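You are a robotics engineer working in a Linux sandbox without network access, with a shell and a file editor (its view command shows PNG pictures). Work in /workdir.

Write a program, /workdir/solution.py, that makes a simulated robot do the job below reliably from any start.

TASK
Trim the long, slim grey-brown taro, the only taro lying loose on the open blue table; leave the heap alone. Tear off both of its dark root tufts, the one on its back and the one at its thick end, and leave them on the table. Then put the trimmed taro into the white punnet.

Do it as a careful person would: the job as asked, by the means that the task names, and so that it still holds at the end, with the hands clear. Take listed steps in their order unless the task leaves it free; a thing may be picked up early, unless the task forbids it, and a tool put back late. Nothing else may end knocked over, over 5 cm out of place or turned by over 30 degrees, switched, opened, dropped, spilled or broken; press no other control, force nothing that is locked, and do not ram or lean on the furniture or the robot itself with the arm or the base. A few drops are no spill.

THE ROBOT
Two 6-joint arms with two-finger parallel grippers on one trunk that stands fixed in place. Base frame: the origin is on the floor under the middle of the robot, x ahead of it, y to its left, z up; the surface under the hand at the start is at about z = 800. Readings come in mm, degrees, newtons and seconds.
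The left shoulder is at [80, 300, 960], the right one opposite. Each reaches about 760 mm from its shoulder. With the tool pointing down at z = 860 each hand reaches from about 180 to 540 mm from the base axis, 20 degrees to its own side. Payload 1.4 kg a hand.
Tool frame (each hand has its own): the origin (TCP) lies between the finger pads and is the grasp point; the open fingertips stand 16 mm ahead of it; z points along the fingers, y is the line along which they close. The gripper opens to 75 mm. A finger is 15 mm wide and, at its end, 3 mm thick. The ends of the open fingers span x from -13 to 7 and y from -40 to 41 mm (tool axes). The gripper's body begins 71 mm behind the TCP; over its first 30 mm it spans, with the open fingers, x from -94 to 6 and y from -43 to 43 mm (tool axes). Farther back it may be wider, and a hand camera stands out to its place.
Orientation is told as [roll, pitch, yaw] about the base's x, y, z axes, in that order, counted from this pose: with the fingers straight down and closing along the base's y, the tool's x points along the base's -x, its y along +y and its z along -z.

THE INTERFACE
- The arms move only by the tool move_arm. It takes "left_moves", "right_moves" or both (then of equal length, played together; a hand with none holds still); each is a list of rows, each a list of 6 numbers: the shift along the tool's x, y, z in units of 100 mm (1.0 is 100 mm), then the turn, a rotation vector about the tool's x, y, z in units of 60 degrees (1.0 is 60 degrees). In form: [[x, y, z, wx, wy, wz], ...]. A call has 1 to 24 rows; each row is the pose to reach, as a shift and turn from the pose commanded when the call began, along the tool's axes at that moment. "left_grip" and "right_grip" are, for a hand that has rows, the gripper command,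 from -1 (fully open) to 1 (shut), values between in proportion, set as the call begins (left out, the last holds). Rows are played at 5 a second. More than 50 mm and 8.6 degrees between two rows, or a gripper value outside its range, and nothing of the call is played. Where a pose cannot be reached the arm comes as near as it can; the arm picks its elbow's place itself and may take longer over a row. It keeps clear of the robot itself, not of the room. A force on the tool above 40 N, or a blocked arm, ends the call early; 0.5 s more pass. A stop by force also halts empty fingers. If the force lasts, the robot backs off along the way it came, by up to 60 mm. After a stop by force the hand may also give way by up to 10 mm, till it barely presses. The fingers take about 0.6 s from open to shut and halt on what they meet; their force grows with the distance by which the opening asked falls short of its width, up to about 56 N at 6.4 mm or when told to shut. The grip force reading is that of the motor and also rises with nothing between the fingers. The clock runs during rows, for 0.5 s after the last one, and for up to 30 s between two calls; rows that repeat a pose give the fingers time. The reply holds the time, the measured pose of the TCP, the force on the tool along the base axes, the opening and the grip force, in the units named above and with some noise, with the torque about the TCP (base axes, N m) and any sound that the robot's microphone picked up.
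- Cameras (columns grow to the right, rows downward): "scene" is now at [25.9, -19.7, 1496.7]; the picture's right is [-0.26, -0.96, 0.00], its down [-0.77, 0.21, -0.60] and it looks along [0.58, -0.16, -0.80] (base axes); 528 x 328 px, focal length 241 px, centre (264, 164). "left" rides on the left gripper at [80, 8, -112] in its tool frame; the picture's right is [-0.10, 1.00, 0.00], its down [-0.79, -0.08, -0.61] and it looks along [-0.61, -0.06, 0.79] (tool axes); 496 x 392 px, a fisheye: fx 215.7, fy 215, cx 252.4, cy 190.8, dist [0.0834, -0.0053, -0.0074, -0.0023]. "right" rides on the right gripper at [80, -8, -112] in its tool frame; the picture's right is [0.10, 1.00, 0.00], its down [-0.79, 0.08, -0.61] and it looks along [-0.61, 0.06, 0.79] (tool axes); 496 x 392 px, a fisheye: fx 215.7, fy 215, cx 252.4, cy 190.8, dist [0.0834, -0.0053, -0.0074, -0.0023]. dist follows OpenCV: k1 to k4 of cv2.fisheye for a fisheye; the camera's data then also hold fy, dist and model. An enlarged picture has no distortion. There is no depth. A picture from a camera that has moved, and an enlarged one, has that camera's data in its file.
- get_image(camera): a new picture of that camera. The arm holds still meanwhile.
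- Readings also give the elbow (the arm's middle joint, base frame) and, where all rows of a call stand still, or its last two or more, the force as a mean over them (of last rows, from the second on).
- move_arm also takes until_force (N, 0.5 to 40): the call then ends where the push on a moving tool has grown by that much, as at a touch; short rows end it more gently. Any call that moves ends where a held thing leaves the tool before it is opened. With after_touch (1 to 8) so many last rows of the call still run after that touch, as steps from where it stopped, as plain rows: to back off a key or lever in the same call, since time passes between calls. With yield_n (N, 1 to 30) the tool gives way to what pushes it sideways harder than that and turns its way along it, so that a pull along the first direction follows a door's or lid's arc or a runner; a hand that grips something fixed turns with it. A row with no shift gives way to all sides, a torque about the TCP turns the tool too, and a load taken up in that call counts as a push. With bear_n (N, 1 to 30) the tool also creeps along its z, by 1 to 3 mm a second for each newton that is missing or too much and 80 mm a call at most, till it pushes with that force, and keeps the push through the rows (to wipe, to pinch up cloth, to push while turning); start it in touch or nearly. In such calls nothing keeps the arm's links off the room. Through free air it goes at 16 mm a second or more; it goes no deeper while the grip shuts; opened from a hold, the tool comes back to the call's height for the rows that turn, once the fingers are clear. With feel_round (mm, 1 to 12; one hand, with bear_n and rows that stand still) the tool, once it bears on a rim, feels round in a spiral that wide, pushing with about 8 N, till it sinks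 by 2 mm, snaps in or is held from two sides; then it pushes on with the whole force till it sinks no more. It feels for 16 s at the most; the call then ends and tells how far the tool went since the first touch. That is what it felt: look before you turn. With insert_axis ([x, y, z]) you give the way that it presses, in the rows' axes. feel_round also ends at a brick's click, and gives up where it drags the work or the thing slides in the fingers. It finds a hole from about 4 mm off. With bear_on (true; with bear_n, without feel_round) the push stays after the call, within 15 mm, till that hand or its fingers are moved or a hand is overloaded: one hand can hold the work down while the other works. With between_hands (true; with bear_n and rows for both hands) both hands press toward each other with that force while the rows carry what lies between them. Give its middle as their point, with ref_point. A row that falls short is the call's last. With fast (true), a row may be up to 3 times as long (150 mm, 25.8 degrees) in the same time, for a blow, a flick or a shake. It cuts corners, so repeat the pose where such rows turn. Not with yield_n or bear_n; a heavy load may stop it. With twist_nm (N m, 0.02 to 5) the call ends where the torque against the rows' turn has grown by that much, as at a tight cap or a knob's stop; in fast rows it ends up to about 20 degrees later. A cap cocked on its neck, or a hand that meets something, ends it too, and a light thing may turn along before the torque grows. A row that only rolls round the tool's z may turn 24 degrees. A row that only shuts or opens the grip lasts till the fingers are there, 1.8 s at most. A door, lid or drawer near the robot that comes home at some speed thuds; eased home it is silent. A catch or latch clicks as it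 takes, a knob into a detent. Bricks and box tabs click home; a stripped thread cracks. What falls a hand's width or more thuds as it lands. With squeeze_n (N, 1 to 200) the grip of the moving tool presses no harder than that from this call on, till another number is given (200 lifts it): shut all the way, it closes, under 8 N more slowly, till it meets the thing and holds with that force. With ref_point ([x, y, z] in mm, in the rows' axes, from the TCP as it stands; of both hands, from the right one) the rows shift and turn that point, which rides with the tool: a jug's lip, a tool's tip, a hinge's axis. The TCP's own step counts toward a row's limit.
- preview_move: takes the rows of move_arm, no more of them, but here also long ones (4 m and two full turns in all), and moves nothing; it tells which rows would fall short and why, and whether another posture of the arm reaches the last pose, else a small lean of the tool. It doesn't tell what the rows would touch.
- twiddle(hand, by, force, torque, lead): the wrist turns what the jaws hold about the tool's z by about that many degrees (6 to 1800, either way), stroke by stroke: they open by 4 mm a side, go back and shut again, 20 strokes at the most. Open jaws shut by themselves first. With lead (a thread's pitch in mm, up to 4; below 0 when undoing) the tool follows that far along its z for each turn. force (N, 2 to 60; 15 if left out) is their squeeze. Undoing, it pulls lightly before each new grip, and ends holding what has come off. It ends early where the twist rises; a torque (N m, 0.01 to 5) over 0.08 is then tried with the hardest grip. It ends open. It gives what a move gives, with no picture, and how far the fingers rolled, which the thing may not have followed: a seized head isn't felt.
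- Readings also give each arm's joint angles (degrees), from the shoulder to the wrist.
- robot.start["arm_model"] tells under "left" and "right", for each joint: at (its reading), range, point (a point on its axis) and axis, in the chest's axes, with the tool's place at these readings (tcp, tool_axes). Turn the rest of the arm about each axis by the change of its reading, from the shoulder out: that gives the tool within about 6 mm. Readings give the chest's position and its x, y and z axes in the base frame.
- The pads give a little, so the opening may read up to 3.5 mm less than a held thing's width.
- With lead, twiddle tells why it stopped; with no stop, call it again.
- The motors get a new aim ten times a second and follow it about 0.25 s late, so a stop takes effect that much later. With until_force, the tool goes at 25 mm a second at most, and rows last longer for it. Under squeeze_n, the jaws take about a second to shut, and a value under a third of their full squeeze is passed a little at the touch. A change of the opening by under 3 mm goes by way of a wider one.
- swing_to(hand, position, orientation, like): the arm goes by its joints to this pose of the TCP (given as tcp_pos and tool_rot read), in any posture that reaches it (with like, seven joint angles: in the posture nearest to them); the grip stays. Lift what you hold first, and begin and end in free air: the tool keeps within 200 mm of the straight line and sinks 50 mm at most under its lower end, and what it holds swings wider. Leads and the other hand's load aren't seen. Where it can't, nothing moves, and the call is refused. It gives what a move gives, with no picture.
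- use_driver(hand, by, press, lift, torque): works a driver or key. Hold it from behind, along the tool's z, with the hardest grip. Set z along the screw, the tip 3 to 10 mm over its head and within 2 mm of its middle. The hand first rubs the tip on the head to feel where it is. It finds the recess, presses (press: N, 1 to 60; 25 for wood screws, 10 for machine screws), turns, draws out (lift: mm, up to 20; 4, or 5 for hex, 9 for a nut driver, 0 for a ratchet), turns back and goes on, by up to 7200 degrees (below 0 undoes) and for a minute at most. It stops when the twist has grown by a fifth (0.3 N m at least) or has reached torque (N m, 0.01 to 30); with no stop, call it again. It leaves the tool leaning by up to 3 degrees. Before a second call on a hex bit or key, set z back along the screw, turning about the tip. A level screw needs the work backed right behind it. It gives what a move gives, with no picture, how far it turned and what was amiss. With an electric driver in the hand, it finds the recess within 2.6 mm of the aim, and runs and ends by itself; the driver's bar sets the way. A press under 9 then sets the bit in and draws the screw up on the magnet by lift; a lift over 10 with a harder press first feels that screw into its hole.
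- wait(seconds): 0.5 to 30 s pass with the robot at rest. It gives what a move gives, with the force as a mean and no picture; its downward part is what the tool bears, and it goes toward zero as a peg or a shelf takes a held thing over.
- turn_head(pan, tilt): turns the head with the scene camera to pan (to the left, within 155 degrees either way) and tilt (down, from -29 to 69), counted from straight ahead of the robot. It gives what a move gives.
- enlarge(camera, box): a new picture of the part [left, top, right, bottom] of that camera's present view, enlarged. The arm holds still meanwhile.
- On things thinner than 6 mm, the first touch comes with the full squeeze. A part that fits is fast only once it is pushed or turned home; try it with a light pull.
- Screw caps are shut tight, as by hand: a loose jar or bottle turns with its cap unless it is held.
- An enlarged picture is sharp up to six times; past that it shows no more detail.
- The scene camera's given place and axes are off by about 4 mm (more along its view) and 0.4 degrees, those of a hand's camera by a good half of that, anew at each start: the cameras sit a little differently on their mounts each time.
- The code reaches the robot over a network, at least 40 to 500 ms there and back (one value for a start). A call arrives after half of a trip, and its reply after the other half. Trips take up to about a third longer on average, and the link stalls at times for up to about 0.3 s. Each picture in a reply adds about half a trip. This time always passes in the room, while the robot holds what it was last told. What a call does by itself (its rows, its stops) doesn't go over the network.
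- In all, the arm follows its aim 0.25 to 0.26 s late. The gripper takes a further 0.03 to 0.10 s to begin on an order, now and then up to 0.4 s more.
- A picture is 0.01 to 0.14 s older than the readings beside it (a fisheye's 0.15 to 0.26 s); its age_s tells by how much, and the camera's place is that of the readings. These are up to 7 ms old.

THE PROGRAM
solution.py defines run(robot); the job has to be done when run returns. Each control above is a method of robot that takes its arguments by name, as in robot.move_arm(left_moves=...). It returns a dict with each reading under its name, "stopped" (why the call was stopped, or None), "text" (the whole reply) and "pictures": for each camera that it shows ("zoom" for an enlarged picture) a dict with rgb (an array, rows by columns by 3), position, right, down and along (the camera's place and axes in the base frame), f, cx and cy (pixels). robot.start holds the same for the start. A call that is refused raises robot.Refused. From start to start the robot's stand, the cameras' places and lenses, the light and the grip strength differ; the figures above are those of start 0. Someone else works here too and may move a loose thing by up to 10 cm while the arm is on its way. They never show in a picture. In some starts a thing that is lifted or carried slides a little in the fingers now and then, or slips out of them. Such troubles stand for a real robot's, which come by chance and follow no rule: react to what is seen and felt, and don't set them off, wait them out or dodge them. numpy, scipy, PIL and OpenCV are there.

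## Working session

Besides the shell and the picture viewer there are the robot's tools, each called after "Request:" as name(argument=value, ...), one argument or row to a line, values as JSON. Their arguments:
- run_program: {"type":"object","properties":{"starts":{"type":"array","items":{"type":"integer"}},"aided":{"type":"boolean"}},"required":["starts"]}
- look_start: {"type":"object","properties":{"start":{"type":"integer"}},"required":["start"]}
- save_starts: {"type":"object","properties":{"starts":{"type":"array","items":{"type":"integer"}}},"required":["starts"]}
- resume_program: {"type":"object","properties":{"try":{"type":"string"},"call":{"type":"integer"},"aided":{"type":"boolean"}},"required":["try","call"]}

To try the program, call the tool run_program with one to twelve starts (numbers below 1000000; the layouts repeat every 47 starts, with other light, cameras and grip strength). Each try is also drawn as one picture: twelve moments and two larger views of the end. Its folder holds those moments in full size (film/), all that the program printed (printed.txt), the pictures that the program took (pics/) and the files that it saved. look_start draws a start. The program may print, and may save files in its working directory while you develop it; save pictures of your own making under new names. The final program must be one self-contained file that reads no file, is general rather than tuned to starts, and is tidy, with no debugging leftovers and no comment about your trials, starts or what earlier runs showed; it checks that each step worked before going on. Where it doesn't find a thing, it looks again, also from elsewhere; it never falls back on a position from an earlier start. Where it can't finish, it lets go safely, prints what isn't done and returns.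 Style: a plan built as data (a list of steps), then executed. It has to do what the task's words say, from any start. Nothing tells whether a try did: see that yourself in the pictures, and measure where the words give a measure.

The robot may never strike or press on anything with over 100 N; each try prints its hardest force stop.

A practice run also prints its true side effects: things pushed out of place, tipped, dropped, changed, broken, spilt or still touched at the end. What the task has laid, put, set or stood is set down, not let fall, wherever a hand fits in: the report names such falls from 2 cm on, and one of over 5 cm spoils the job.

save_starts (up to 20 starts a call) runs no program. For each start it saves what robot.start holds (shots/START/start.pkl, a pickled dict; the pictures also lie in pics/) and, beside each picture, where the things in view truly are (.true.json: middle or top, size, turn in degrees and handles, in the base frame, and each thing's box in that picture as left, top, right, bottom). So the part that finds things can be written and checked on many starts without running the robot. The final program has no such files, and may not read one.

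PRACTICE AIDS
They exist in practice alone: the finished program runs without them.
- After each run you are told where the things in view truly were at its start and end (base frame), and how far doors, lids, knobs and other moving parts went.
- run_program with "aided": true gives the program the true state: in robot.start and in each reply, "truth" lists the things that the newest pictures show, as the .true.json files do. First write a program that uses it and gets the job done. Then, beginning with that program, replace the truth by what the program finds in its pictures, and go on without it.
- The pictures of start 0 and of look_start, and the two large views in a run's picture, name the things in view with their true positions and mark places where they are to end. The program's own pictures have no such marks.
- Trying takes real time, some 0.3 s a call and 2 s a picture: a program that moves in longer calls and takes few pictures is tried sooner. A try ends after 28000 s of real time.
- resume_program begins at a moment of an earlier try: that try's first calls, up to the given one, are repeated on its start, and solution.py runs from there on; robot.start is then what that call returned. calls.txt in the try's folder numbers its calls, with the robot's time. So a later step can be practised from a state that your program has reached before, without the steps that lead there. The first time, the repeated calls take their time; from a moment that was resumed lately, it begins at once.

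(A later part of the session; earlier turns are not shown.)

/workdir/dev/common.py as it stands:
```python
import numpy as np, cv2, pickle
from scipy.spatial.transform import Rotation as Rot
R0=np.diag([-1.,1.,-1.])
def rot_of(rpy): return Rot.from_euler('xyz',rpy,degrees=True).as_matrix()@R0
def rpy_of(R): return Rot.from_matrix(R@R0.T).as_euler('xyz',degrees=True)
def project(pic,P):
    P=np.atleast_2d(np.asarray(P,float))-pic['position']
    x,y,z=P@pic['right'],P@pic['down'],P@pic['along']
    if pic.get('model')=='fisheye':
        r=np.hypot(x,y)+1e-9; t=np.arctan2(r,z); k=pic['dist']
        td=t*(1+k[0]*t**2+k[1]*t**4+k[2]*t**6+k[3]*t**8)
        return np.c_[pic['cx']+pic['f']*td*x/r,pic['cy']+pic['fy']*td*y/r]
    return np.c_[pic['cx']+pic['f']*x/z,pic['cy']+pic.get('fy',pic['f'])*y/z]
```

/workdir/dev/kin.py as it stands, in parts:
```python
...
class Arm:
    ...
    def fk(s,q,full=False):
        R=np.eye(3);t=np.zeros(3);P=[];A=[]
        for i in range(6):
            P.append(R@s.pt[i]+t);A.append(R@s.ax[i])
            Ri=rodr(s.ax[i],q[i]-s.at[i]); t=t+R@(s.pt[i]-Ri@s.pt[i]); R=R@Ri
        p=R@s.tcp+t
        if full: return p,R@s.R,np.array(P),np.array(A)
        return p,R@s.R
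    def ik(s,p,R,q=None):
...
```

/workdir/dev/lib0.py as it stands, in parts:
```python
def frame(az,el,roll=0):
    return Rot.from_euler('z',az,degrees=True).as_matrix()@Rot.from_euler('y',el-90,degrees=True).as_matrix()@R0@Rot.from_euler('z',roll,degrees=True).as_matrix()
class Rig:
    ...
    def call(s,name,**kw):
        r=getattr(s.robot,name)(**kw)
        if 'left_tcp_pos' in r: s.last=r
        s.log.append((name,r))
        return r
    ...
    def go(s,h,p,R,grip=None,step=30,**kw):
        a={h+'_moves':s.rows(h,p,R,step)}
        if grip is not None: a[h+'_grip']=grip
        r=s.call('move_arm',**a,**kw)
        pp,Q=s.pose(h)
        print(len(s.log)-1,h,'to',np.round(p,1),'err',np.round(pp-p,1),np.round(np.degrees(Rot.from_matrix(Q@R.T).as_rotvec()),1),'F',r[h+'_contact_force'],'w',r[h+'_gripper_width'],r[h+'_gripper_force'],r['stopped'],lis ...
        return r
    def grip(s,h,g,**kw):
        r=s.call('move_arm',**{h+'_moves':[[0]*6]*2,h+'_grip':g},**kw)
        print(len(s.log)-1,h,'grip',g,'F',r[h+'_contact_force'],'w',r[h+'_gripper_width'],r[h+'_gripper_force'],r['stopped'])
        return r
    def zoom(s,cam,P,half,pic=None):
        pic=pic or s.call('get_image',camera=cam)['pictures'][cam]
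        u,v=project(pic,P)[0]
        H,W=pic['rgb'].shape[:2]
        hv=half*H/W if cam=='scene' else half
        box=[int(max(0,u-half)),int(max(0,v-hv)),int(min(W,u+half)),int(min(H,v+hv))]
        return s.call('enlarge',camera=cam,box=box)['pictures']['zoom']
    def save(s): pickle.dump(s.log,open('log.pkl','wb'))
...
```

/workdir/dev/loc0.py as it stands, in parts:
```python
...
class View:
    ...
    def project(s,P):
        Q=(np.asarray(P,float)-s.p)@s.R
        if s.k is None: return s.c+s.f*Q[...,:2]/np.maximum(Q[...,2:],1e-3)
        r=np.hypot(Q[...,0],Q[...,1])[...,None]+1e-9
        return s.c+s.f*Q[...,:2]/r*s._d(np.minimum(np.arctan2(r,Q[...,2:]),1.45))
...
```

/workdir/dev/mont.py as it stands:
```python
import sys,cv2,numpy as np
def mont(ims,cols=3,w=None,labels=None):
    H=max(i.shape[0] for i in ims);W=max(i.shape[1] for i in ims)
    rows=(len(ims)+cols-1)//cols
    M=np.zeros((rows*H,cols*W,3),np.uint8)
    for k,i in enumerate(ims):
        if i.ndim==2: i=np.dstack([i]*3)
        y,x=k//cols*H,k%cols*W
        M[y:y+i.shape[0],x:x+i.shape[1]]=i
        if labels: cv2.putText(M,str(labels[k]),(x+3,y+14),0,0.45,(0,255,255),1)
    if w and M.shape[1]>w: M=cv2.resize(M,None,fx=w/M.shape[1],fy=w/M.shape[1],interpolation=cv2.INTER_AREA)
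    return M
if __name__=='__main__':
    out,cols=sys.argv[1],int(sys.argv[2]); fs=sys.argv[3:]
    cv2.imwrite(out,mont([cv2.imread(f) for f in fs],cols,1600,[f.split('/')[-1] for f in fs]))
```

View /tmp/m.png

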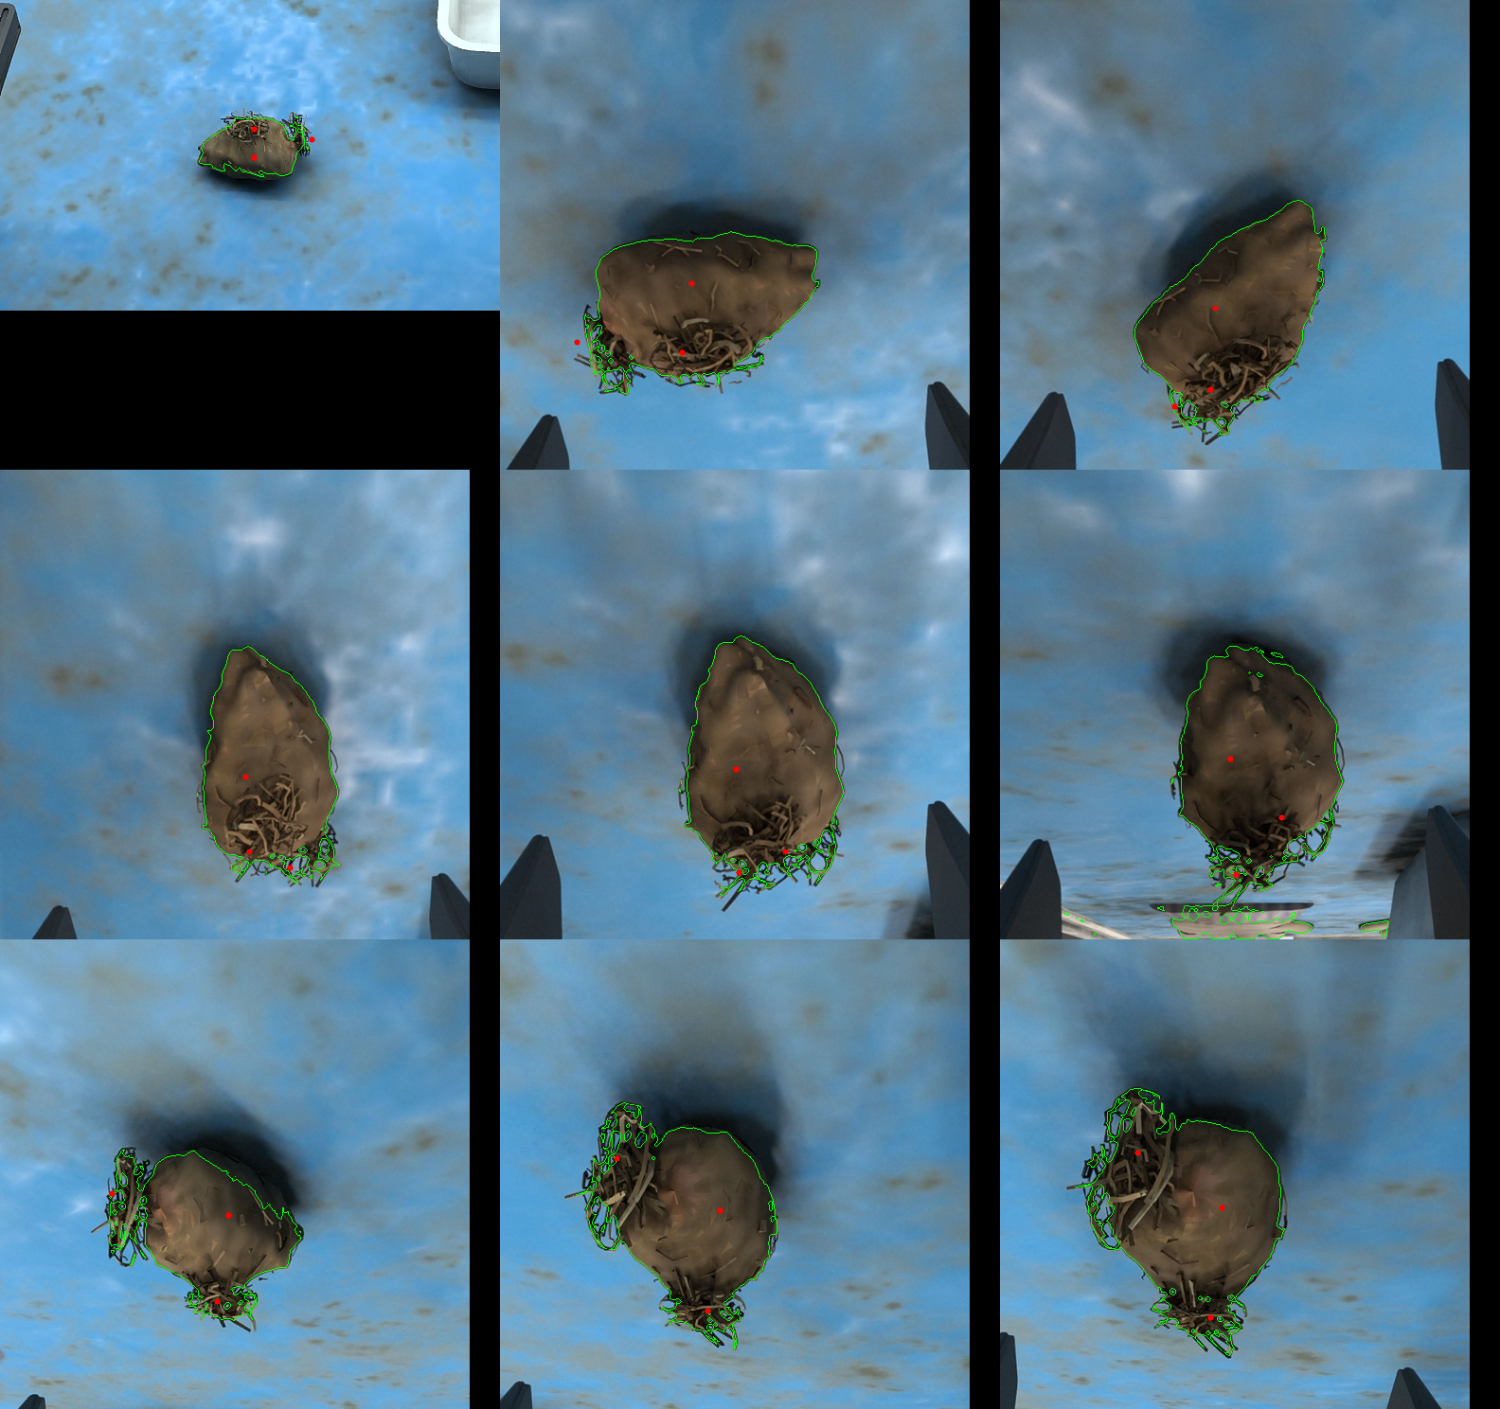

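```bash
cd /workdir; cat dev/common.py dev/lib0.py > solution.py; cat >> solution.py <<'E'
def run(robot):
    out=[]
    rng=np.random.default_rng(0)
    def mv(rows):
        r=robot.move_arm(left_moves=rows); out.append((rows,{k:v for k,v in r.items() if k not in('pictures','truth','text')}))
    mv([[0]*6])
    mv([list(np.array([-0.0,-1.5,-0.4,0,0,0])*(i+1)/6) for i in range(6)])
    mv([list(np.array([0,0,0,0,-0.6,0])*(i+1)/6) for i in range(6)])
    for ax in range(3):
        for sg in (1,-1):
            for k in range(8):
                d=[0]*6; d[ax]=0.025*sg; mv([d])
    for k in range(30):
        d=np.r_[rng.normal(0,0.1,3),rng.normal(0,0.03,3)]
        mv([list(d/2),list(d)])
    r=robot.wait(seconds=2); out.append(([[0]*6],{k:v for k,v in r.items() if k not in('pictures','truth','text')}))
    s={k:v for k,v in robot.start.items() if k!='pictures'}
    pickle.dump((s,out),open('log.pkl','wb'))
E
```

```text
(no output)
```

Request:
run_program(
  starts=[0,22],
)

```text
start 0: the program ran to its end; ended at 86 s after 82 calls; force stops 0; side effects: none; picture: runs/008_start0/film.png
truly, at the start (base frame, mm): slim grey stray taro middle [507.0, 126.0, 817.0], turned -90.0 degrees; punnet middle [635.0, -80.0, 827.0], turned -90.0 degrees; right work glove middle [470.0, -396.0, 804.0], turned -94.0 degrees; top root tuft middle [508.0, 124.0, 845.0], turned -90.0 degrees; side root tuft middle [519.0, 91.0, 823.0], turned -90.0 degrees; left work glove middle [654.0, -395.0, 804.0], turned -87.0 degrees; mud cake middle [573.0, 513.0, 804.0], turned -80.0 degrees; mud cake middle [467.0, 644.0, 805.0], turned -105.0 degrees; scrubbing brush middle [797.0, 341.0, 842.0], turned -15.0 degrees; hand brush middle [820.0, -360.0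, 839.0], turned -86.0 degrees
truly, at the end (base frame, mm): slim grey stray taro middle [507.0, 126.0, 817.0], turned -90.0 degrees; punnet middle [635.0, -80.0, 827.0], turned -90.0 degrees; right work glove middle [470.0, -396.0, 804.0], turned -94.0 degrees; top root tuft middle [508.0, 124.0, 845.0], turned -90.0 degrees; side root tuft middle [519.0, 91.0, 823.0], turned -90.0 degrees; left work glove middle [654.0, -395.0, 804.0], turned -87.0 degrees; mud cake middle [573.0, 513.0, 804.0], turned -80.0 degrees; scrubbing brush middle [797.0, 341.0, 842.0], turned -15.0 degrees; mud cake middle [467.0, 644.0, 805.0], turned -105.0 degrees; hand brush middle [820.0, -360.0, 839.0], turned -86.0 degrees

start 22: the program ran to its end; ended at 77 s after 82 calls; force stops 0; side effects: none; picture: runs/008_start22/film.png
truly, at the start (base frame, mm): slim grey stray taro middle [557.0, 126.0, 817.0], turned -90.0 degrees; punnet middle [685.0, -80.0, 827.0], turned -90.0 degrees; right work glove middle [520.0, -396.0, 804.0], turned -94.0 degrees; top root tuft middle [558.0, 124.0, 845.0], turned -90.0 degrees; side root tuft middle [569.0, 91.0, 823.0], turned -90.0 degrees; mud cake middle [623.0, 513.0, 804.0], turned -80.0 degrees; left work glove middle [704.0, -395.0, 804.0], turned -87.0 degrees; mud cake middle [517.0, 644.0, 805.0], turned -105.0 degrees
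truly, at the end (base frame, mm): slim grey stray taro middle [557.0, 126.0, 817.0], turned -90.0 degrees; punnet middle [685.0, -80.0, 827.0], turned -90.0 degrees; right work glove middle [520.0, -396.0, 804.0], turned -94.0 degrees; top root tuft middle [558.0, 124.0, 845.0], turned -90.0 degrees; side root tuft middle [569.0, 91.0, 823.0], turned -90.0 degrees; left work glove middle [704.0, -395.0, 804.0], turned -87.0 degrees; mud cake middle [623.0, 513.0, 804.0], turned -80.0 degrees
```

```bash
cd /workdir/dev; cat > /tmp/f.py <<'E'
import sys,glob; sys.path.insert(0,'/workdir/dev')
from kin import *
np.set_printoptions(precision=2,suppress=True,linewidth=200)
for run in sorted(glob.glob('/workdir/runs/008_*')):
    st,out=pickle.load(open(run+'/log.pkl','rb'))
    A=Arm(st,'left'); p=np.array(st['left_tcp_pos']);R=rot_of(st['left_tool_rot'])
    print(run,p)
    for i,(rows,r) in enumerate(out):
        d=np.array(rows[-1]); p=p+R@d[:3]*100; R=R@Rot.from_rotvec(np.radians(d[3:]*60)).as_matrix()
        qc,_=A.ik(p,R); pm=np.array(r['left_tcp_pos']);Rm=rot_of(r['left_tool_rot']); qm,_=A.ik(pm,Rm)
        _,_,P,Ax=A.fk(qm,True)
        tau=np.cross(Ax,pm-P)@r['left_contact_force']/1000+Ax@r['left_ft_torque']
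        if i<36 or i>66: print(i,'err',pm-p,'lag',np.degrees(qc-qm),'tau',tau, 'dq',np.degrees(qm-q0) if i else '')
        q0=qm
E
python3 /tmp/f.py | cut -c1-190 | head -105
```

```text
/workdir/runs/008_start0 [399.  297.9 885.5]
0 err [ 0.  -0.3  0. ] lag [-0.06 -0.    0.   -0.    0.    0.04] tau [ 0.22  0.03 -0.06 -0.09 -0.13  0.05] dq 
1 err [0.36 1.15 1.78] lag [ 0.31  0.52 -0.34  0.29  0.36  0.41] tau [-0.19  0.69  1.93  1.41  0.11 -0.22] dq [ 21.13   4.02 -15.89  11.37  -0.17  21.13]
2 err [ 1.06 -0.35 -1.72] lag [ 0.3  -0.79  0.73 -0.59  0.58 -0.14] tau [-0.18 -0.49 -1.84 -1.18  0.02  0.08] dq [  7.08 -27.37  40.75 -44.86  16.06   2.82]
3 err [ 0.27 -0.56 -2.33] lag [ 0.19 -0.8   0.65 -0.63  0.54 -0.03] tau [-0.19 -0.16 -1.18 -0.8   0.02  0.04] dq [ 0.29 -0.25  0.72 -0.28  0.14  0.04]
4 err [ 1.28 -0.27 -2.65] lag [ 0.36 -0.95  0.72 -0.48  0.66  0.04] tau [ 0.08 -0.45 -1.67 -1.06 -0.07  0.08] dq [ 0.01 -0.11  0.55 -0.46 -0.03  0.09]
5 err [ 0.79 -0.29 -1.86] lag [ 0.32 -0.8   0.74 -0.63  0.72  0.26] tau [-0.04 -0.25 -1.35 -0.94 -0.03  0.08] dq [ 0.22 -0.42  0.6  -0.16  0.05 -0.06]
6 err [ 0.5  -0.6  -1.77] lag [ 0.19 -0.74  0.66 -0.57  0.57  0.25] tau [-0.19 -0.73 -1.91 -1.11  0.09 -0.01] dq [ 0.31 -0.32  0.7  -0.38  0.24  0.17]
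7 err [ 0.11 -0.61 -1.89] lag [ 0.18 -0.74  0.67 -0.67  0.61  0.21] tau [-0.11  0.02 -1.13 -0.88  0.    0.  ] dq [ 0.2  -0.26  0.6  -0.2   0.06  0.2 ]
8 err [ 0.12  0.58 -2.1 ] lag [ 0.38 -0.62  0.48 -0.56  0.72  0.38] tau [ 0.24 -0.33 -2.17 -1.5  -0.15  0.09] dq [-0.01 -0.37  0.79 -0.43 -0.01 -0.01]
9 err [-0.47  0.66 -2.41] lag [ 0.29 -0.57  0.36 -0.55  0.58  0.3 ] tau [-0.02 -0.38 -1.24 -0.74 -0.02  0.  ] dq [ 0.28 -0.3   0.73 -0.31  0.24  0.26]
10 err [-0.06  0.75 -2.23] lag [ 0.35 -0.62  0.45 -0.57  0.61  0.34] tau [-0.03 -0.5  -1.77 -1.08 -0.    0.04] dq [ 0.14 -0.2   0.51 -0.28  0.07  0.12]
11 err [-1.87  1.26 -3.81] lag [ 0.24 -0.37 -0.17 -0.25  0.5   0.16] tau [ 0.16  0.21 -0.2  -0.25 -0.13  0.04] dq [-0.08  0.    0.02 -0.02  0.01  0.01]
12 err [-2.28  0.88 -3.5 ] lag [ 0.14 -0.07 -0.53  0.13  0.45  0.09] tau [ 0.1   0.52  0.93  0.44 -0.08  0.01] dq [-0.09 -0.05 -0.24 -0.07 -0.05 -0.09]
13 err [-1.09  0.19 -1.09] lag [ 0.09  0.11 -0.31  0.13  0.33  0.01] tau [ 0.01  0.55  1.12  0.58 -0.06 -0.01] dq [-0.14  0.07 -0.83  0.31  0.01 -0.08]
14 err [-1.1  -0.4   0.43] lag [-0.01  0.4  -0.38  0.23  0.28 -0.06] tau [ 0.2   0.42  1.35  0.8  -0.14  0.05] dq [-0.09 -0.04 -0.54  0.21 -0.05 -0.1 ]
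15 err [-1.01 -1.09  1.04] lag [-0.11  0.44 -0.31  0.21  0.22 -0.19] tau [ 0.14  0.33  1.59  1.06 -0.08 -0.01] dq [-0.08  0.23 -0.69  0.32 -0.04 -0.03]
16 err [-1.42  0.13  0.05] lag [-0.04  0.5  -0.6   0.37  0.08 -0.16] tau [ 0.25  0.35  1.34  0.85 -0.13  0.06] dq [-0.25  0.2  -0.33  0.16  0.05 -0.19]
17 err [-1.13  0.04  0.97] lag [-0.05  0.56 -0.49  0.29  0.03 -0.14] tau [ 0.1   0.26  1.07  0.67 -0.02  0.06] dq [-0.17  0.2  -0.73  0.39 -0.05 -0.17]
18 err [-1.54  0.15  0.98] lag [-0.11  0.61 -0.53  0.23 -0.09 -0.21] tau [-0.18  0.18  0.99  0.66  0.13  0.  ] dq [-0.11  0.22 -0.59  0.38  0.03 -0.09]
19 err [-1.06 -0.75  1.19] lag [-0.19  0.37 -0.19  0.01 -0.09 -0.3 ] tau [ 0.14  0.47  1.28  0.76 -0.07  0.03] dq [-0.33 -0.04 -0.04  0.09 -0.22 -0.26]
20 err [-0.48 -1.55  1.3 ] lag [-0.32  0.15  0.08 -0.11 -0.25 -0.43] tau [ 0.38 -0.54 -1.1  -0.6  -0.1   0.14] dq [-0.28 -0.04  0.03 -0.01 -0.06 -0.23]
21 err [ 0.7  -0.75  1.1 ] lag [-0.06 -0.06  0.28 -0.14 -0.07 -0.23] tau [-0.19 -0.43 -0.95 -0.56  0.11  0.08] dq [-0.67 -0.06  0.09 -0.1  -0.41 -0.55]
22 err [ 1.27 -1.55  0.71] lag [-0.15 -0.36  0.55 -0.24 -0.12 -0.26] tau [ 0.43 -0.44 -0.84 -0.43 -0.16  0.12] dq [-0.32  0.04  0.02 -0.02 -0.18 -0.33]
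23 err [ 0.55 -1.05 -0.88] lag [-0.12 -0.51  0.46 -0.31 -0.07 -0.16] tau [ 0.53 -0.03 -1.34 -1.08 -0.25  0.18] dq [-0.45 -0.11  0.37 -0.05 -0.28 -0.46]
24 err [ 0.43 -0.35 -2.57] lag [-0.05 -0.79  0.48 -0.39 -0.1  -0.18] tau [ 0.42 -0.06 -1.35 -1.02 -0.19  0.19] dq [-0.5   0.03  0.25 -0.03 -0.2  -0.33]
25 err [ 1.01 -0.15 -2.86] lag [ 0.03 -0.91  0.52 -0.3  -0.07 -0.11] tau [ 0.44 -0.65 -1.65 -0.96 -0.17  0.13] dq [-0.5  -0.14  0.23 -0.21 -0.27 -0.43]
26 err [ 0.39 -0.65 -2.35] lag [-0.13 -0.74  0.43 -0.32 -0.19 -0.23] tau [ 0.58 -0.25 -0.95 -0.57 -0.25  0.15] dq [-0.27 -0.41  0.36 -0.1  -0.11 -0.25]
27 err [ 0.31  1.15 -2.36] lag [ 0.19 -0.53  0.2  -0.21  0.04  0.13] tau [ 0.1   0.07 -0.74 -0.6  -0.03  0.04] dq [ 0.11  0.04 -0.04  0.    0.    0.01]
28 err [-0.07  2.45 -2.27] lag [ 0.44 -0.26 -0.07 -0.09  0.33  0.45] tau [-0.02  0.12 -0.   -0.04  0.01 -0.06] dq [ 0.17 -0.01 -0.01 -0.   -0.06  0.05]
29 err [-1.15  2.45 -2.28] lag [ 0.43  0.   -0.35 -0.02  0.46  0.37] tau [-0.24  0.4   0.6   0.28  0.05 -0.02] dq [ 0.43 -0.01  0.    0.05  0.1   0.44]
30 err [-1.73  2.55 -2.59] lag [ 0.49  0.18 -0.62  0.17  0.68  0.44] tau [-0.46  0.28  0.61  0.36  0.18 -0.14] dq [ 0.35  0.08 -0.01 -0.07  0.01  0.29]
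31 err [-1.7   1.75 -1.4 ] lag [ 0.41  0.37 -0.64  0.24  0.74  0.44] tau [-0.38  0.75  1.71  0.97  0.13 -0.17] dq [ 0.5   0.06 -0.27  0.05  0.16  0.36]
32 err [-1.08  0.55 -0.6 ] lag [ 0.24  0.34 -0.49  0.31  0.61  0.27] tau [-0.51  0.44  1.29  0.8   0.19 -0.12] dq [ 0.58  0.3  -0.44  0.05  0.36  0.52]
33 err [-0.56  0.35  0.69] lag [ 0.26  0.39 -0.29  0.17  0.62  0.24] tau [-0.38  0.18  1.24  0.88  0.15 -0.16] dq [ 0.39  0.21 -0.5   0.26  0.22  0.39]
34 err [-0.34  0.95  0.38] lag [ 0.37  0.4  -0.38  0.29  0.68  0.34] tau [-0.72  0.83  2.14  1.28  0.27 -0.19] dq [ 0.29  0.26 -0.21  0.02  0.16  0.25]
35 err [-1.43  1.27  0.69] lag [ 0.32  0.41 -0.18 -0.28  0.64  0.28] tau [ 0.24  0.56  1.24  0.72 -0.16 -0.05] dq [-0.08  0.4  -0.15  0.07 -0.03 -0.05]
67 err [-1.98 -0.14 -4.26] lag [-0.07 -0.42 -0.28 -0.    0.23  0.09] tau [-0.35  0.77  0.77  0.22 -0.02  0.  ] dq [ 3.51 -1.28 -0.91  4.66  4.79  1.43]
68 err [-2.08  0.59  0.62] lag [ 0.03  0.56 -0.31 -0.33  0.24  0.03] tau [-0.42  0.13  1.07  0.7   0.23 -0.13] dq [ 2.41  2.48 -0.18 -3.21  3.98  0.48]
69 err [-0.9  -0.48 -0.33] lag [-0.15  0.14 -0.25  0.14 -0.11 -0.23] tau [-0.53 -0.52  0.44  0.49  0.39 -0.08] dq [-0.13  0.49 -5.28  4.37 -0.04 -0.46]
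70 err [-2.34 -0.66  0.78] lag [-0.32  0.35 -0.1  -0.54 -0.27 -0.31] tau [-0.54  0.23  1.89  1.19  0.37 -0.01] dq [-0.34  3.31 -0.81 -0.7  -1.52 -1.63]
71 err [-0.26 -2.53 -1.08] lag [-0.27 -0.41  0.52 -0.66  0.3   0.12] tau [ 0.9  -0.35 -2.04 -1.17 -0.45  0.04] dq [-0.43 -0.06  1.74 -1.8   1.77  0.51]
72 err [-2.51  2.2  -7.97] lag [ 0.36 -0.85 -0.24 -0.38  0.57 -0.16] tau [-0.12  1.22  1.05  0.29 -0.22  0.09] dq [ 0.48  0.01 -0.79  0.04  2.34 -0.36]
73 err [-2.21 -0.15 -6.42] lag [-0.21 -0.63 -0.65  0.56 -0.22 -0.35] tau [ 0.44  1.03  0.82  0.17 -0.36  0.15] dq [-2.24 -1.32 -0.78  3.03 -2.89 -2.84]
74 err [-0.7  -0.79  0.64] lag [-0.22  0.33 -0.42  0.44 -0.32 -0.5 ] tau [-0.43  0.74  2.15  1.19  0.19  0.03] dq [-2.3   1.12 -7.21  4.87 -2.1  -2.17]
75 err [ 2.16 -1.32 -0.74] lag [ 0.21 -0.55  0.64 -0.22  0.59 -0.28] tau [ 0.53 -0.58 -2.35 -1.43 -0.3  -0.03] dq [ 2.05 -3.09  1.69  1.24  0.77 -0.8 ]
76 err [ 0.37 -0.19 -4.63] lag [ 0.07 -0.7  -0.12  0.31  0.33  0.54] tau [-0.55  0.89  0.79  0.19  0.01 -0.03] dq [ 0.89 -0.95  0.03  1.53  1.67  2.48]
77 err [-0.03  1.04 -5.19] lag [ 0.23 -0.53 -0.45  0.54  0.3   0.26] tau [-0.27  0.79  0.9   0.24 -0.14  0.07] dq [ 2.92 -0.21 -0.52  3.38  6.28  4.31]
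78 err [-0.93 -1.4   1.59] lag [-0.43  0.13  0.11 -0.28 -0.41  0.26] tau [ 0.82 -0.62 -1.32 -0.66 -0.15  0.07] dq [-1.21  2.73 -1.98 -2.03 -0.37  0.96]
79 err [0.01 0.06 0.43] lag [ 0.    0.04  0.05 -0.08 -0.05 -0.11] tau [ 1.19 -0.54 -2.08 -1.24 -0.48  0.21] dq [-2.89 -0.18  3.02 -2.24 -2.03 -1.5 ]
80 err [ 0.03  2.7  -2.77] lag [ 0.3  -0.36 -0.26  0.33 -0.25 -0.  ] tau [ 0.39 -0.06 -1.26 -0.79 -0.23  0.06] dq [ 0.93 -5.27  6.18 -4.19 -0.81 -0.86]
81 err [-0.07  2.8  -2.47] lag [ 0.31 -0.25 -0.35  0.41 -0.24  0.  ] tau [ 0.44 -0.05 -1.12 -0.73 -0.23  0.1 ] dq [-0.01 -0.11  0.08 -0.08 -0.   -0.01]
/workdir/runs/008_start22 [393.7 298.8 891.8]
0 err [0. 0. 0.] lag [0. 0. 0. 0. 0. 0.] tau [ 0.41  0.08  0.29  0.24 -0.24  0.08] dq 
1 err [-1.59  1.39  1.52] lag [ 0.08  0.84 -0.9   0.38 -0.02  0.18] tau [ 0.22  1.03  2.51  1.75  0.02 -0.19] dq [ 21.44   4.13 -16.02  11.4   -0.26  21.34]
2 err [ 1.01  0.19 -1.38] lag [ 0.37 -0.3   0.07  0.17  0.61  0.13] tau [-0.32  0.19 -0.11 -0.23  0.1  -0.05] dq [  6.83 -28.11  40.74 -44.79  15.65   2.75]
3 err [ 0.96 -0.01 -1.74] lag [ 0.34 -0.49  0.27 -0.04  0.65  0.29] tau [-0.12 -0.56 -1.61 -0.99  0.05  0.  ] dq [ 0.21 -0.09  0.43 -0.09  0.05 -0.01]
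4 err [ 1.2   0.18 -1.7 ] lag [ 0.39 -0.6   0.43 -0.19  0.68  0.39] tau [ 0.28 -0.83 -1.9  -1.05 -0.1   0.09] dq [ 0.13 -0.18  0.47 -0.15  0.07  0.07]
5 err [ 1.24 -0.42 -1.16] lag [ 0.27 -0.58  0.49 -0.21  0.58  0.31] tau [-0.12 -0.48 -1.98 -1.35  0.03  0.02] dq [ 0.3  -0.31  0.56 -0.28  0.2   0.24]
6 err [ 0.59 -0.12 -1.22] lag [ 0.26 -0.52  0.45 -0.35  0.58  0.35] tau [ 0.04 -0.65 -1.48 -0.79 -0.03  0.05] dq [ 0.2  -0.34  0.66 -0.16  0.1   0.13]
7 err [ 0.63  1.07 -1.98] lag [ 0.49 -0.51  0.29 -0.24  0.74  0.53] tau [-0.09 -0.46 -1.12 -0.62  0.03 -0.02] dq [-0.04 -0.29  0.79 -0.41 -0.06 -0.01]
8 err [ 0.17  0.77 -1.53] lag [ 0.37 -0.36  0.21 -0.23  0.64  0.45] tau [-0.24 -0.3  -1.37 -0.92  0.13 -0.02] dq [ 0.31 -0.42  0.7  -0.3   0.2   0.25]
9 err [ 0.61  0.57 -1.59] lag [ 0.38 -0.47  0.3  -0.21  0.65  0.46] tau [-0.3  -0.29 -1.31 -0.89  0.11  0.  ] dq [ 0.18 -0.17  0.52 -0.31  0.09  0.16]
10 err [ 0.36  0.47 -2.05] lag [ 0.31 -0.49  0.22 -0.14  0.57  0.48] tau [-0.19 -0.23 -1.   -0.65  0.05 -0.02] dq [ 0.27 -0.25  0.69 -0.36  0.18  0.16]
11 err [-1.39  0.97 -3.29] lag [ 0.21 -0.22 -0.34  0.1   0.47  0.3 ] tau [-0.16  0.76  1.26  0.58  0.01 -0.03] dq [-0.09 -0.   -0.05  0.05  0.    0.  ]
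12 err [-2.73  0.47 -3.53] lag [ 0.01  0.04 -0.7   0.25  0.36  0.07] tau [-0.04  0.49  0.62  0.25 -0.04 -0.  ] dq [ 0.01  0.01 -0.26  0.13  0.01  0.06]
13 err [-2.27  0.07 -2.08] lag [-0.01  0.36 -0.85  0.54  0.35  0.02] tau [-0.08  0.17  0.65  0.41  0.03 -0.04] dq [-0.17 -0.04 -0.47  0.01 -0.09 -0.12]
14 err [-2.01 -1.22 -0.32] lag [-0.2   0.54 -0.73  0.54  0.25 -0.13] tau [-0.04  1.07  2.47  1.36 -0.07 -0.05] dq [-0.    0.1  -0.73  0.28 -0.   -0.02]
15 err [-1.86 -0.92 -0.16] lag [-0.21  0.58 -0.77  0.59  0.11 -0.12] tau [ 0.01  0.65  1.66  0.95 -0.05  0.03] dq [-0.18  0.24 -0.59  0.25  0.04 -0.17]
16 err [-1.6   0.18 -0.6 ] lag [-0.07  0.57 -0.86  0.66  0.05 -0.1 ] tau [ 0.13  0.29  1.12  0.7  -0.06  0.01] dq [-0.33  0.29 -0.53  0.23 -0.03 -0.19]
17 err [-1.74 -0.01 -0.94] lag [-0.16  0.52 -0.88  0.66 -0.09 -0.19] tau [-0.01  0.18  1.2   0.83  0.03 -0.01] dq [-0.09  0.34 -0.62  0.29  0.04 -0.07]
18 err [-1.49  0.19  0.12] lag [-0.12  0.62 -0.78  0.56 -0.11 -0.14] tau [ 0.08  0.56  1.67  1.   -0.07  0.03] dq [-0.21  0.19 -0.73  0.4  -0.07 -0.22]
19 err [-0.4  -0.51  0.13] lag [-0.16  0.24 -0.34  0.35 -0.18 -0.21] tau [ 0.07  0.25  0.71  0.45 -0.    0.02] dq [-0.37  0.11 -0.14  0.09 -0.15 -0.28]
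20 err [ 0.29 -0.61  0.15] lag [-0.15  0.08 -0.17  0.33 -0.21 -0.12] tau [ 0.37  0.03  0.1   0.01 -0.18  0.11] dq [-0.42 -0.11  0.12 -0.1  -0.19 -0.45]
21 err [ 0.88 -1.71 -0.04] lag [-0.25 -0.22  0.15  0.2  -0.23 -0.24] tau [ 0.39 -0.52 -1.14 -0.67 -0.12  0.15] dq [-0.31  0.04 -0.02  0.01 -0.2  -0.24]
22 err [ 1.26 -1.51 -0.63] lag [-0.21 -0.41  0.24  0.17 -0.26 -0.24] tau [ 0.4  -0.34 -1.35 -0.92 -0.18  0.15] dq [-0.45 -0.07  0.19 -0.08 -0.19 -0.36]
23 err [ 0.65 -1.31 -1.52] lag [-0.19 -0.54  0.29 -0.05 -0.17 -0.22] tau [ 0.42 -0.47 -2.08 -1.42 -0.13  0.15] dq [-0.44 -0.12  0.23  0.1  -0.31 -0.38]
24 err [ 0.04 -0.31 -0.8 ] lag [-0.1  -0.21  0.08 -0.05 -0.17 -0.12] tau [ 0.13 -0.2  -1.01 -0.7  -0.02  0.09] dq [-0.51 -0.59  0.49 -0.11 -0.23 -0.47]
25 err [-0.68 -0.51 -1.39] lag [-0.18 -0.29  0.1  -0.22 -0.17 -0.16] tau [ 0.23 -0.72 -1.98 -1.22 -0.07  0.14] dq [-0.34 -0.18  0.25  0.06 -0.22 -0.33]
26 err [-0.59  0.19 -1.58] lag [-0.06 -0.24  0.01 -0.14 -0.11 -0.05] tau [ 0.47 -0.54 -1.37 -0.81 -0.19  0.15] dq [-0.55 -0.29  0.36 -0.19 -0.29 -0.48]
27 err [-0.78  1.79 -1.69] lag [ 0.22 -0.04 -0.24 -0.02  0.09  0.28] tau [ 0.04  0.13  0.05  0.02 -0.05  0.04] dq [ 0.15  0.04 -0.02 -0.01  0.03  0.05]
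28 err [-1.56  2.69 -1.4 ] lag [ 0.35  0.26 -0.48 -0.01  0.26  0.41] tau [-0.09  0.36  0.8   0.49  0.03 -0.07] dq [ 0.29 -0.05 -0.03  0.1   0.06  0.24]
29 err [-2.25  2.79 -1.72] lag [ 0.41  0.46 -0.77  0.17  0.47  0.47] tau [-0.72  0.52  1.97  1.32  0.32 -0.24] dq [ 0.37  0.06  0.01 -0.07  0.01  0.3 ]
30 err [-2.14  2.19 -0.63] lag [ 0.41  0.69 -0.85  0.33  0.68  0.55] tau [-0.33  0.49  1.22  0.72  0.08 -0.09] dq [ 0.41  0.03 -0.2  -0.04  0.02  0.28]
31 err [-1.52  0.89 -0.14] lag [ 0.25  0.56 -0.64  0.34  0.59  0.36] tau [-0.36  0.47  1.36  0.84  0.12 -0.14] dq [ 0.58  0.39 -0.49  0.11  0.31  0.56]
32 err [-2.01  1.79 -1.35] lag [ 0.35  0.5  -0.8   0.34  0.63  0.39] tau [-0.27  0.76  1.79  1.08  0.05 -0.14] dq [ 0.31  0.32 -0.14  0.12  0.18  0.33]
33 err [-1.9   1.49 -0.07] lag [ 0.3   0.7  -0.78  0.36  0.62  0.41] tau [-0.67  0.23  1.12  0.77  0.26 -0.1 ] dq [ 0.45  0.07 -0.31  0.11  0.23  0.34]
34 err [-1.79  1.19 -0.58] lag [ 0.26  0.62 -0.82  0.47  0.59  0.38] tau [-0.4   0.67  1.36  0.74  0.1  -0.15] dq [ 0.45  0.35 -0.26  0.01  0.24  0.39]
35 err [-3.23  1.21 -1.04] lag [ 0.13  0.6  -0.78  0.07  0.52  0.25] tau [-0.44  0.36  1.3   0.91  0.18 -0.13] dq [ 0.    0.41  0.04 -0.1   0.01  0.02]
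67 err [-0.72  1.78 -4.64] lag [ 0.37 -0.34 -0.65  0.76  0.42  0.29] tau [-0.45  0.99  1.25  0.41  0.    0.09] dq [ 3.15 -1.12 -0.94  3.89  4.32  0.99]
68 err [-2.97  1.31 -1.53] lag [ 0.25  0.43 -0.46 -0.37  0.73  0.24] tau [-0.27  0.16  0.95  0.65  0.13 -0.09] dq [ 2.66  2.53 -0.25 -2.36  3.67  0.57]
69 err [-1.16 -0.53 -0.82] lag [-0.    0.36 -0.6   0.51  0.3  -0.31] tau [-0.72  0.77  2.11  1.14  0.2  -0.01] dq [-0.1   0.47 -5.25  3.78  0.02 -0.22]
70 err [-3.33  1.19 -1.1 ] lag [-0.24  0.16 -0.26 -0.63 -0.5  -0.24] tau [ 0.25  0.09  0.91  0.65  0.01 -0.02] dq [-0.25  3.6  -0.8  -0.34 -0.87 -1.79]
71 err [ 0.65 -2.25 -2.04] lag [-0.04 -0.61  0.52 -0.38  0.63  0.15] tau [ 0.77 -0.07 -1.34 -0.88 -0.48  0.1 ] dq [-0.56 -0.15  1.61 -2.06  1.21  0.57]
72 err [-2.33  1.43 -7.19] lag [ 0.25 -0.68 -0.4  -0.06  0.49 -0.21] tau [-0.09  0.33 -0.69 -0.54 -0.2   0.06] dq [ 0.8  -0.24 -0.72  0.02  2.74 -0.24]
73 err [ 0.14  0.29 -4.96] lag [ 0.03 -0.72 -0.31  0.65 -0.08 -0.13] tau [ 0.71 -0.06 -0.96 -0.66 -0.35  0.19] dq [-2.63 -0.93 -1.35  3.14 -3.1  -3.21]
74 err [-1.22  0.44  0.06] lag [-0.08  0.39 -0.56  0.4  -0.24 -0.19] tau [-0.67  0.71  2.3   1.3   0.3   0.08] dq [-2.23  1.28 -6.82  4.76 -2.02 -2.34]
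75 err [ 4.3  -0.44  0.61] lag [ 0.57 -0.42  0.58  0.4   0.93 -0.05] tau [ 0.23 -0.07 -1.14 -0.85 -0.23  0.03] dq [ 1.83 -3.14  1.44  0.73  0.47 -0.68]
76 err [ 0.72  1.09 -4.07] lag [ 0.31 -0.43 -0.39  0.66  0.42  0.59] tau [-0.2   1.16  0.84  0.08 -0.2  -0.  ] dq [ 1.01 -0.99  0.14  1.82  1.89  2.66]
77 err [-0.11  1.75 -4.88] lag [ 0.44 -0.25 -0.66  0.69  0.67  0.58] tau [-0.07  0.78  0.73  0.16 -0.2   0.03] dq [ 2.95 -0.18 -0.67  3.66  5.94  4.11]
78 err [-4.09  1.66 -0.22] lag [-0.16  0.61 -0.62 -0.44 -0.21  0.3 ] tau [ 0.18  0.15  0.58  0.41  0.   -0.03] dq [-1.27  2.46 -1.28 -1.81 -0.15  1.23]
79 err [-1.38 -0.44 -0.05] lag [-0.24  0.1  -0.11 -0.22 -0.26 -0.12] tau [-0.32 -0.01  0.45  0.27  0.2   0.04] dq [-2.36  0.09  2.58 -2.24 -1.58 -1.49]
80 err [ 0.6   1.74 -0.39] lag [ 0.21 -0.2   0.09 -0.01 -0.26 -0.15] tau [ 0.16 -0.21 -1.49 -0.95 -0.16  0.06] dq [ 0.78 -5.44  5.53 -3.77 -1.   -0.67]
81 err [ 0.5   1.74 -0.59] lag [ 0.2  -0.26  0.14 -0.11 -0.26 -0.15] tau [ 0.34 -0.09 -1.14 -0.75 -0.19  0.05] dq [ 0.01  0.06 -0.05  0.1   0.    0.01]
```

```bash
cd /workdir; cat dev/common.py dev/lib0.py > solution.py; cat >> solution.py <<'E'
def run(robot):
    g=Rig(robot)
    r=g.call('turn_head',pan=0,tilt=55)
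    sc=g.call('get_image',camera='scene')['pictures']['scene']
    P=np.array([400,30,960.])
    los=P+[0,-60,0]-sc['position']; los/=np.linalg.norm(los)
    z=np.array([0,1.,0]); z-=los*(z@los); z/=np.linalg.norm(z)
    g.go('right',[400,-100,960],frame(60,30))
    for y in (np.cross(z,los),los):
        R=np.c_[np.cross(y,z),y,z]
        g.go('right',P,R); g.go('right',P,R)
        for gr in (-1,1):
            g.grip('right',gr)
            g.zoom('scene',P-z*90,70,sc)
    g.save()
E
```

```text
(no output)
```

Request:
run_program(
  starts=[3],
  aided=true,
)

```text
start 3: the program ran to its end; ended at 17 s after 15 calls; force stops 0; side effects: none; picture: runs/009_start3/film.png
truly, at the start (base frame, mm): slim grey stray taro middle [457.0, 126.0, 817.0], turned -90.0 degrees; punnet middle [585.0, -80.0, 827.0], turned -90.0 degrees; right work glove middle [420.0, -396.0, 804.0], turned -94.0 degrees; top root tuft middle [458.0, 124.0, 845.0], turned -90.0 degrees; side root tuft middle [469.0, 91.0, 823.0], turned -90.0 degrees; left work glove middle [604.0, -395.0, 804.0], turned -87.0 degrees; mud cake middle [523.0, 513.0, 804.0], turned -80.0 degrees; scrubbing brush middle [747.0, 341.0, 842.0], turned -15.0 degrees; mud cake middle [417.0, 644.0, 805.0], turned -105.0 degrees; hand brush middle [770.0, -360.0, 839.0], turned -86.0 degrees
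truly, at the end (base frame, mm): slim grey stray taro middle [457.0, 126.0, 817.0], turned -90.0 degrees; punnet middle [585.0, -80.0, 827.0], turned -90.0 degrees; top root tuft middle [458.0, 124.0, 845.0], turned -90.0 degrees; side root tuft middle [469.0, 91.0, 823.0], turned -90.0 degrees; mud cake middle [523.0, 513.0, 804.0], turned -80.0 degrees; scrubbing brush middle [747.0, 341.0, 842.0], turned -15.0 degrees; mud cake middle [417.0, 644.0, 805.0], turned -105.0 degrees
3 right to [ 400 -100  960] err [ 1.6 -1.9 -1.9] [-0.3  0.7 -0.9] F [2.5, -0.6, 0.6] w 74.9 0.0 None []
4 right to [400.  30. 960.] err [-3.4 -1.2  2.2] [ 0.2 -0.3  0.3] F [-3.3, -1.1, 1.8] w 74.9 0.1 None []
5 right to [400.  30. 960.] err [0.1 0.7 1.8] [ 0.2 -0.4  0.3] F [-3.9, -2.3, 0.0] w 74.9 0.2 None []
6 right grip -1 F [-2.6, -1.3, 0.8] w 74.9 0.0 None
8 right grip 1 F [-2.2, -1.7, 0.9] w 0.0 41.2 None
10 right to [400.  30. 960.] err [-1.1  2.  -0.3] [ 1.5  8.7 -0. ] F [-2.8, -1.6, 3.2] w 0.0 40.8 None []
11 right to [400.  30. 960.] err [-0.6  2.1  0. ] [ 2.6  6.9 -0.1] F [-0.9, -0.5, 2.7] w 0.0 41.1 None []
12 right grip -1 F [-1.6, -1.0, 2.3] w 74.9 0.1 None
14 right grip 1 F [-1.7, -0.5, 1.6] w 0.0 38.7 None
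```

```bash
cd /workdir/dev; cat > /tmp/v.py <<'E'
import sys,glob; sys.path.insert(0,'/workdir/dev')
from loc0 import *
from mont import mont
log=pickle.load(open(glob.glob('/workdir/runs/009_*')[0]+'/log.pkl','rb'))
ims=[]
for i,(n,r) in enumerate(log):
    if 'left_tcp_pos' in r: last=r
    if n=='enlarge':
        v=View(r['pictures']['zoom']); p=np.array(last['right_tcp_pos']);R=rot_of(last['right_tool_rot'])
        im=cv2.resize((255*(v.rgb[...,::-1]/255)**0.7).astype(np.uint8),None,fx=1.6,fy=1.6,interpolation=cv2.INTER_CUBIC)
        ax=0 if abs(R[:,1]@v.R[:,2])>0.7 else 1
        for a in range(-120,121,20):
            for z in range(-220,41,20):
                q=np.zeros(3);q[ax]=a;q[2]=z
                u=(v.project(p+R@q)+0.5)*1.6
                cv2.circle(im,tuple(u.astype(int)),2 if a and z else 3,(0,0,255) if a%100==0 or z%100==0 else (0,255,255),-1)
        ims.append(im)
cv2.imwrite('/tmp/m.png',mont(ims,2,1700))
E
python3 /tmp/v.py
```

```text
(no output)
```

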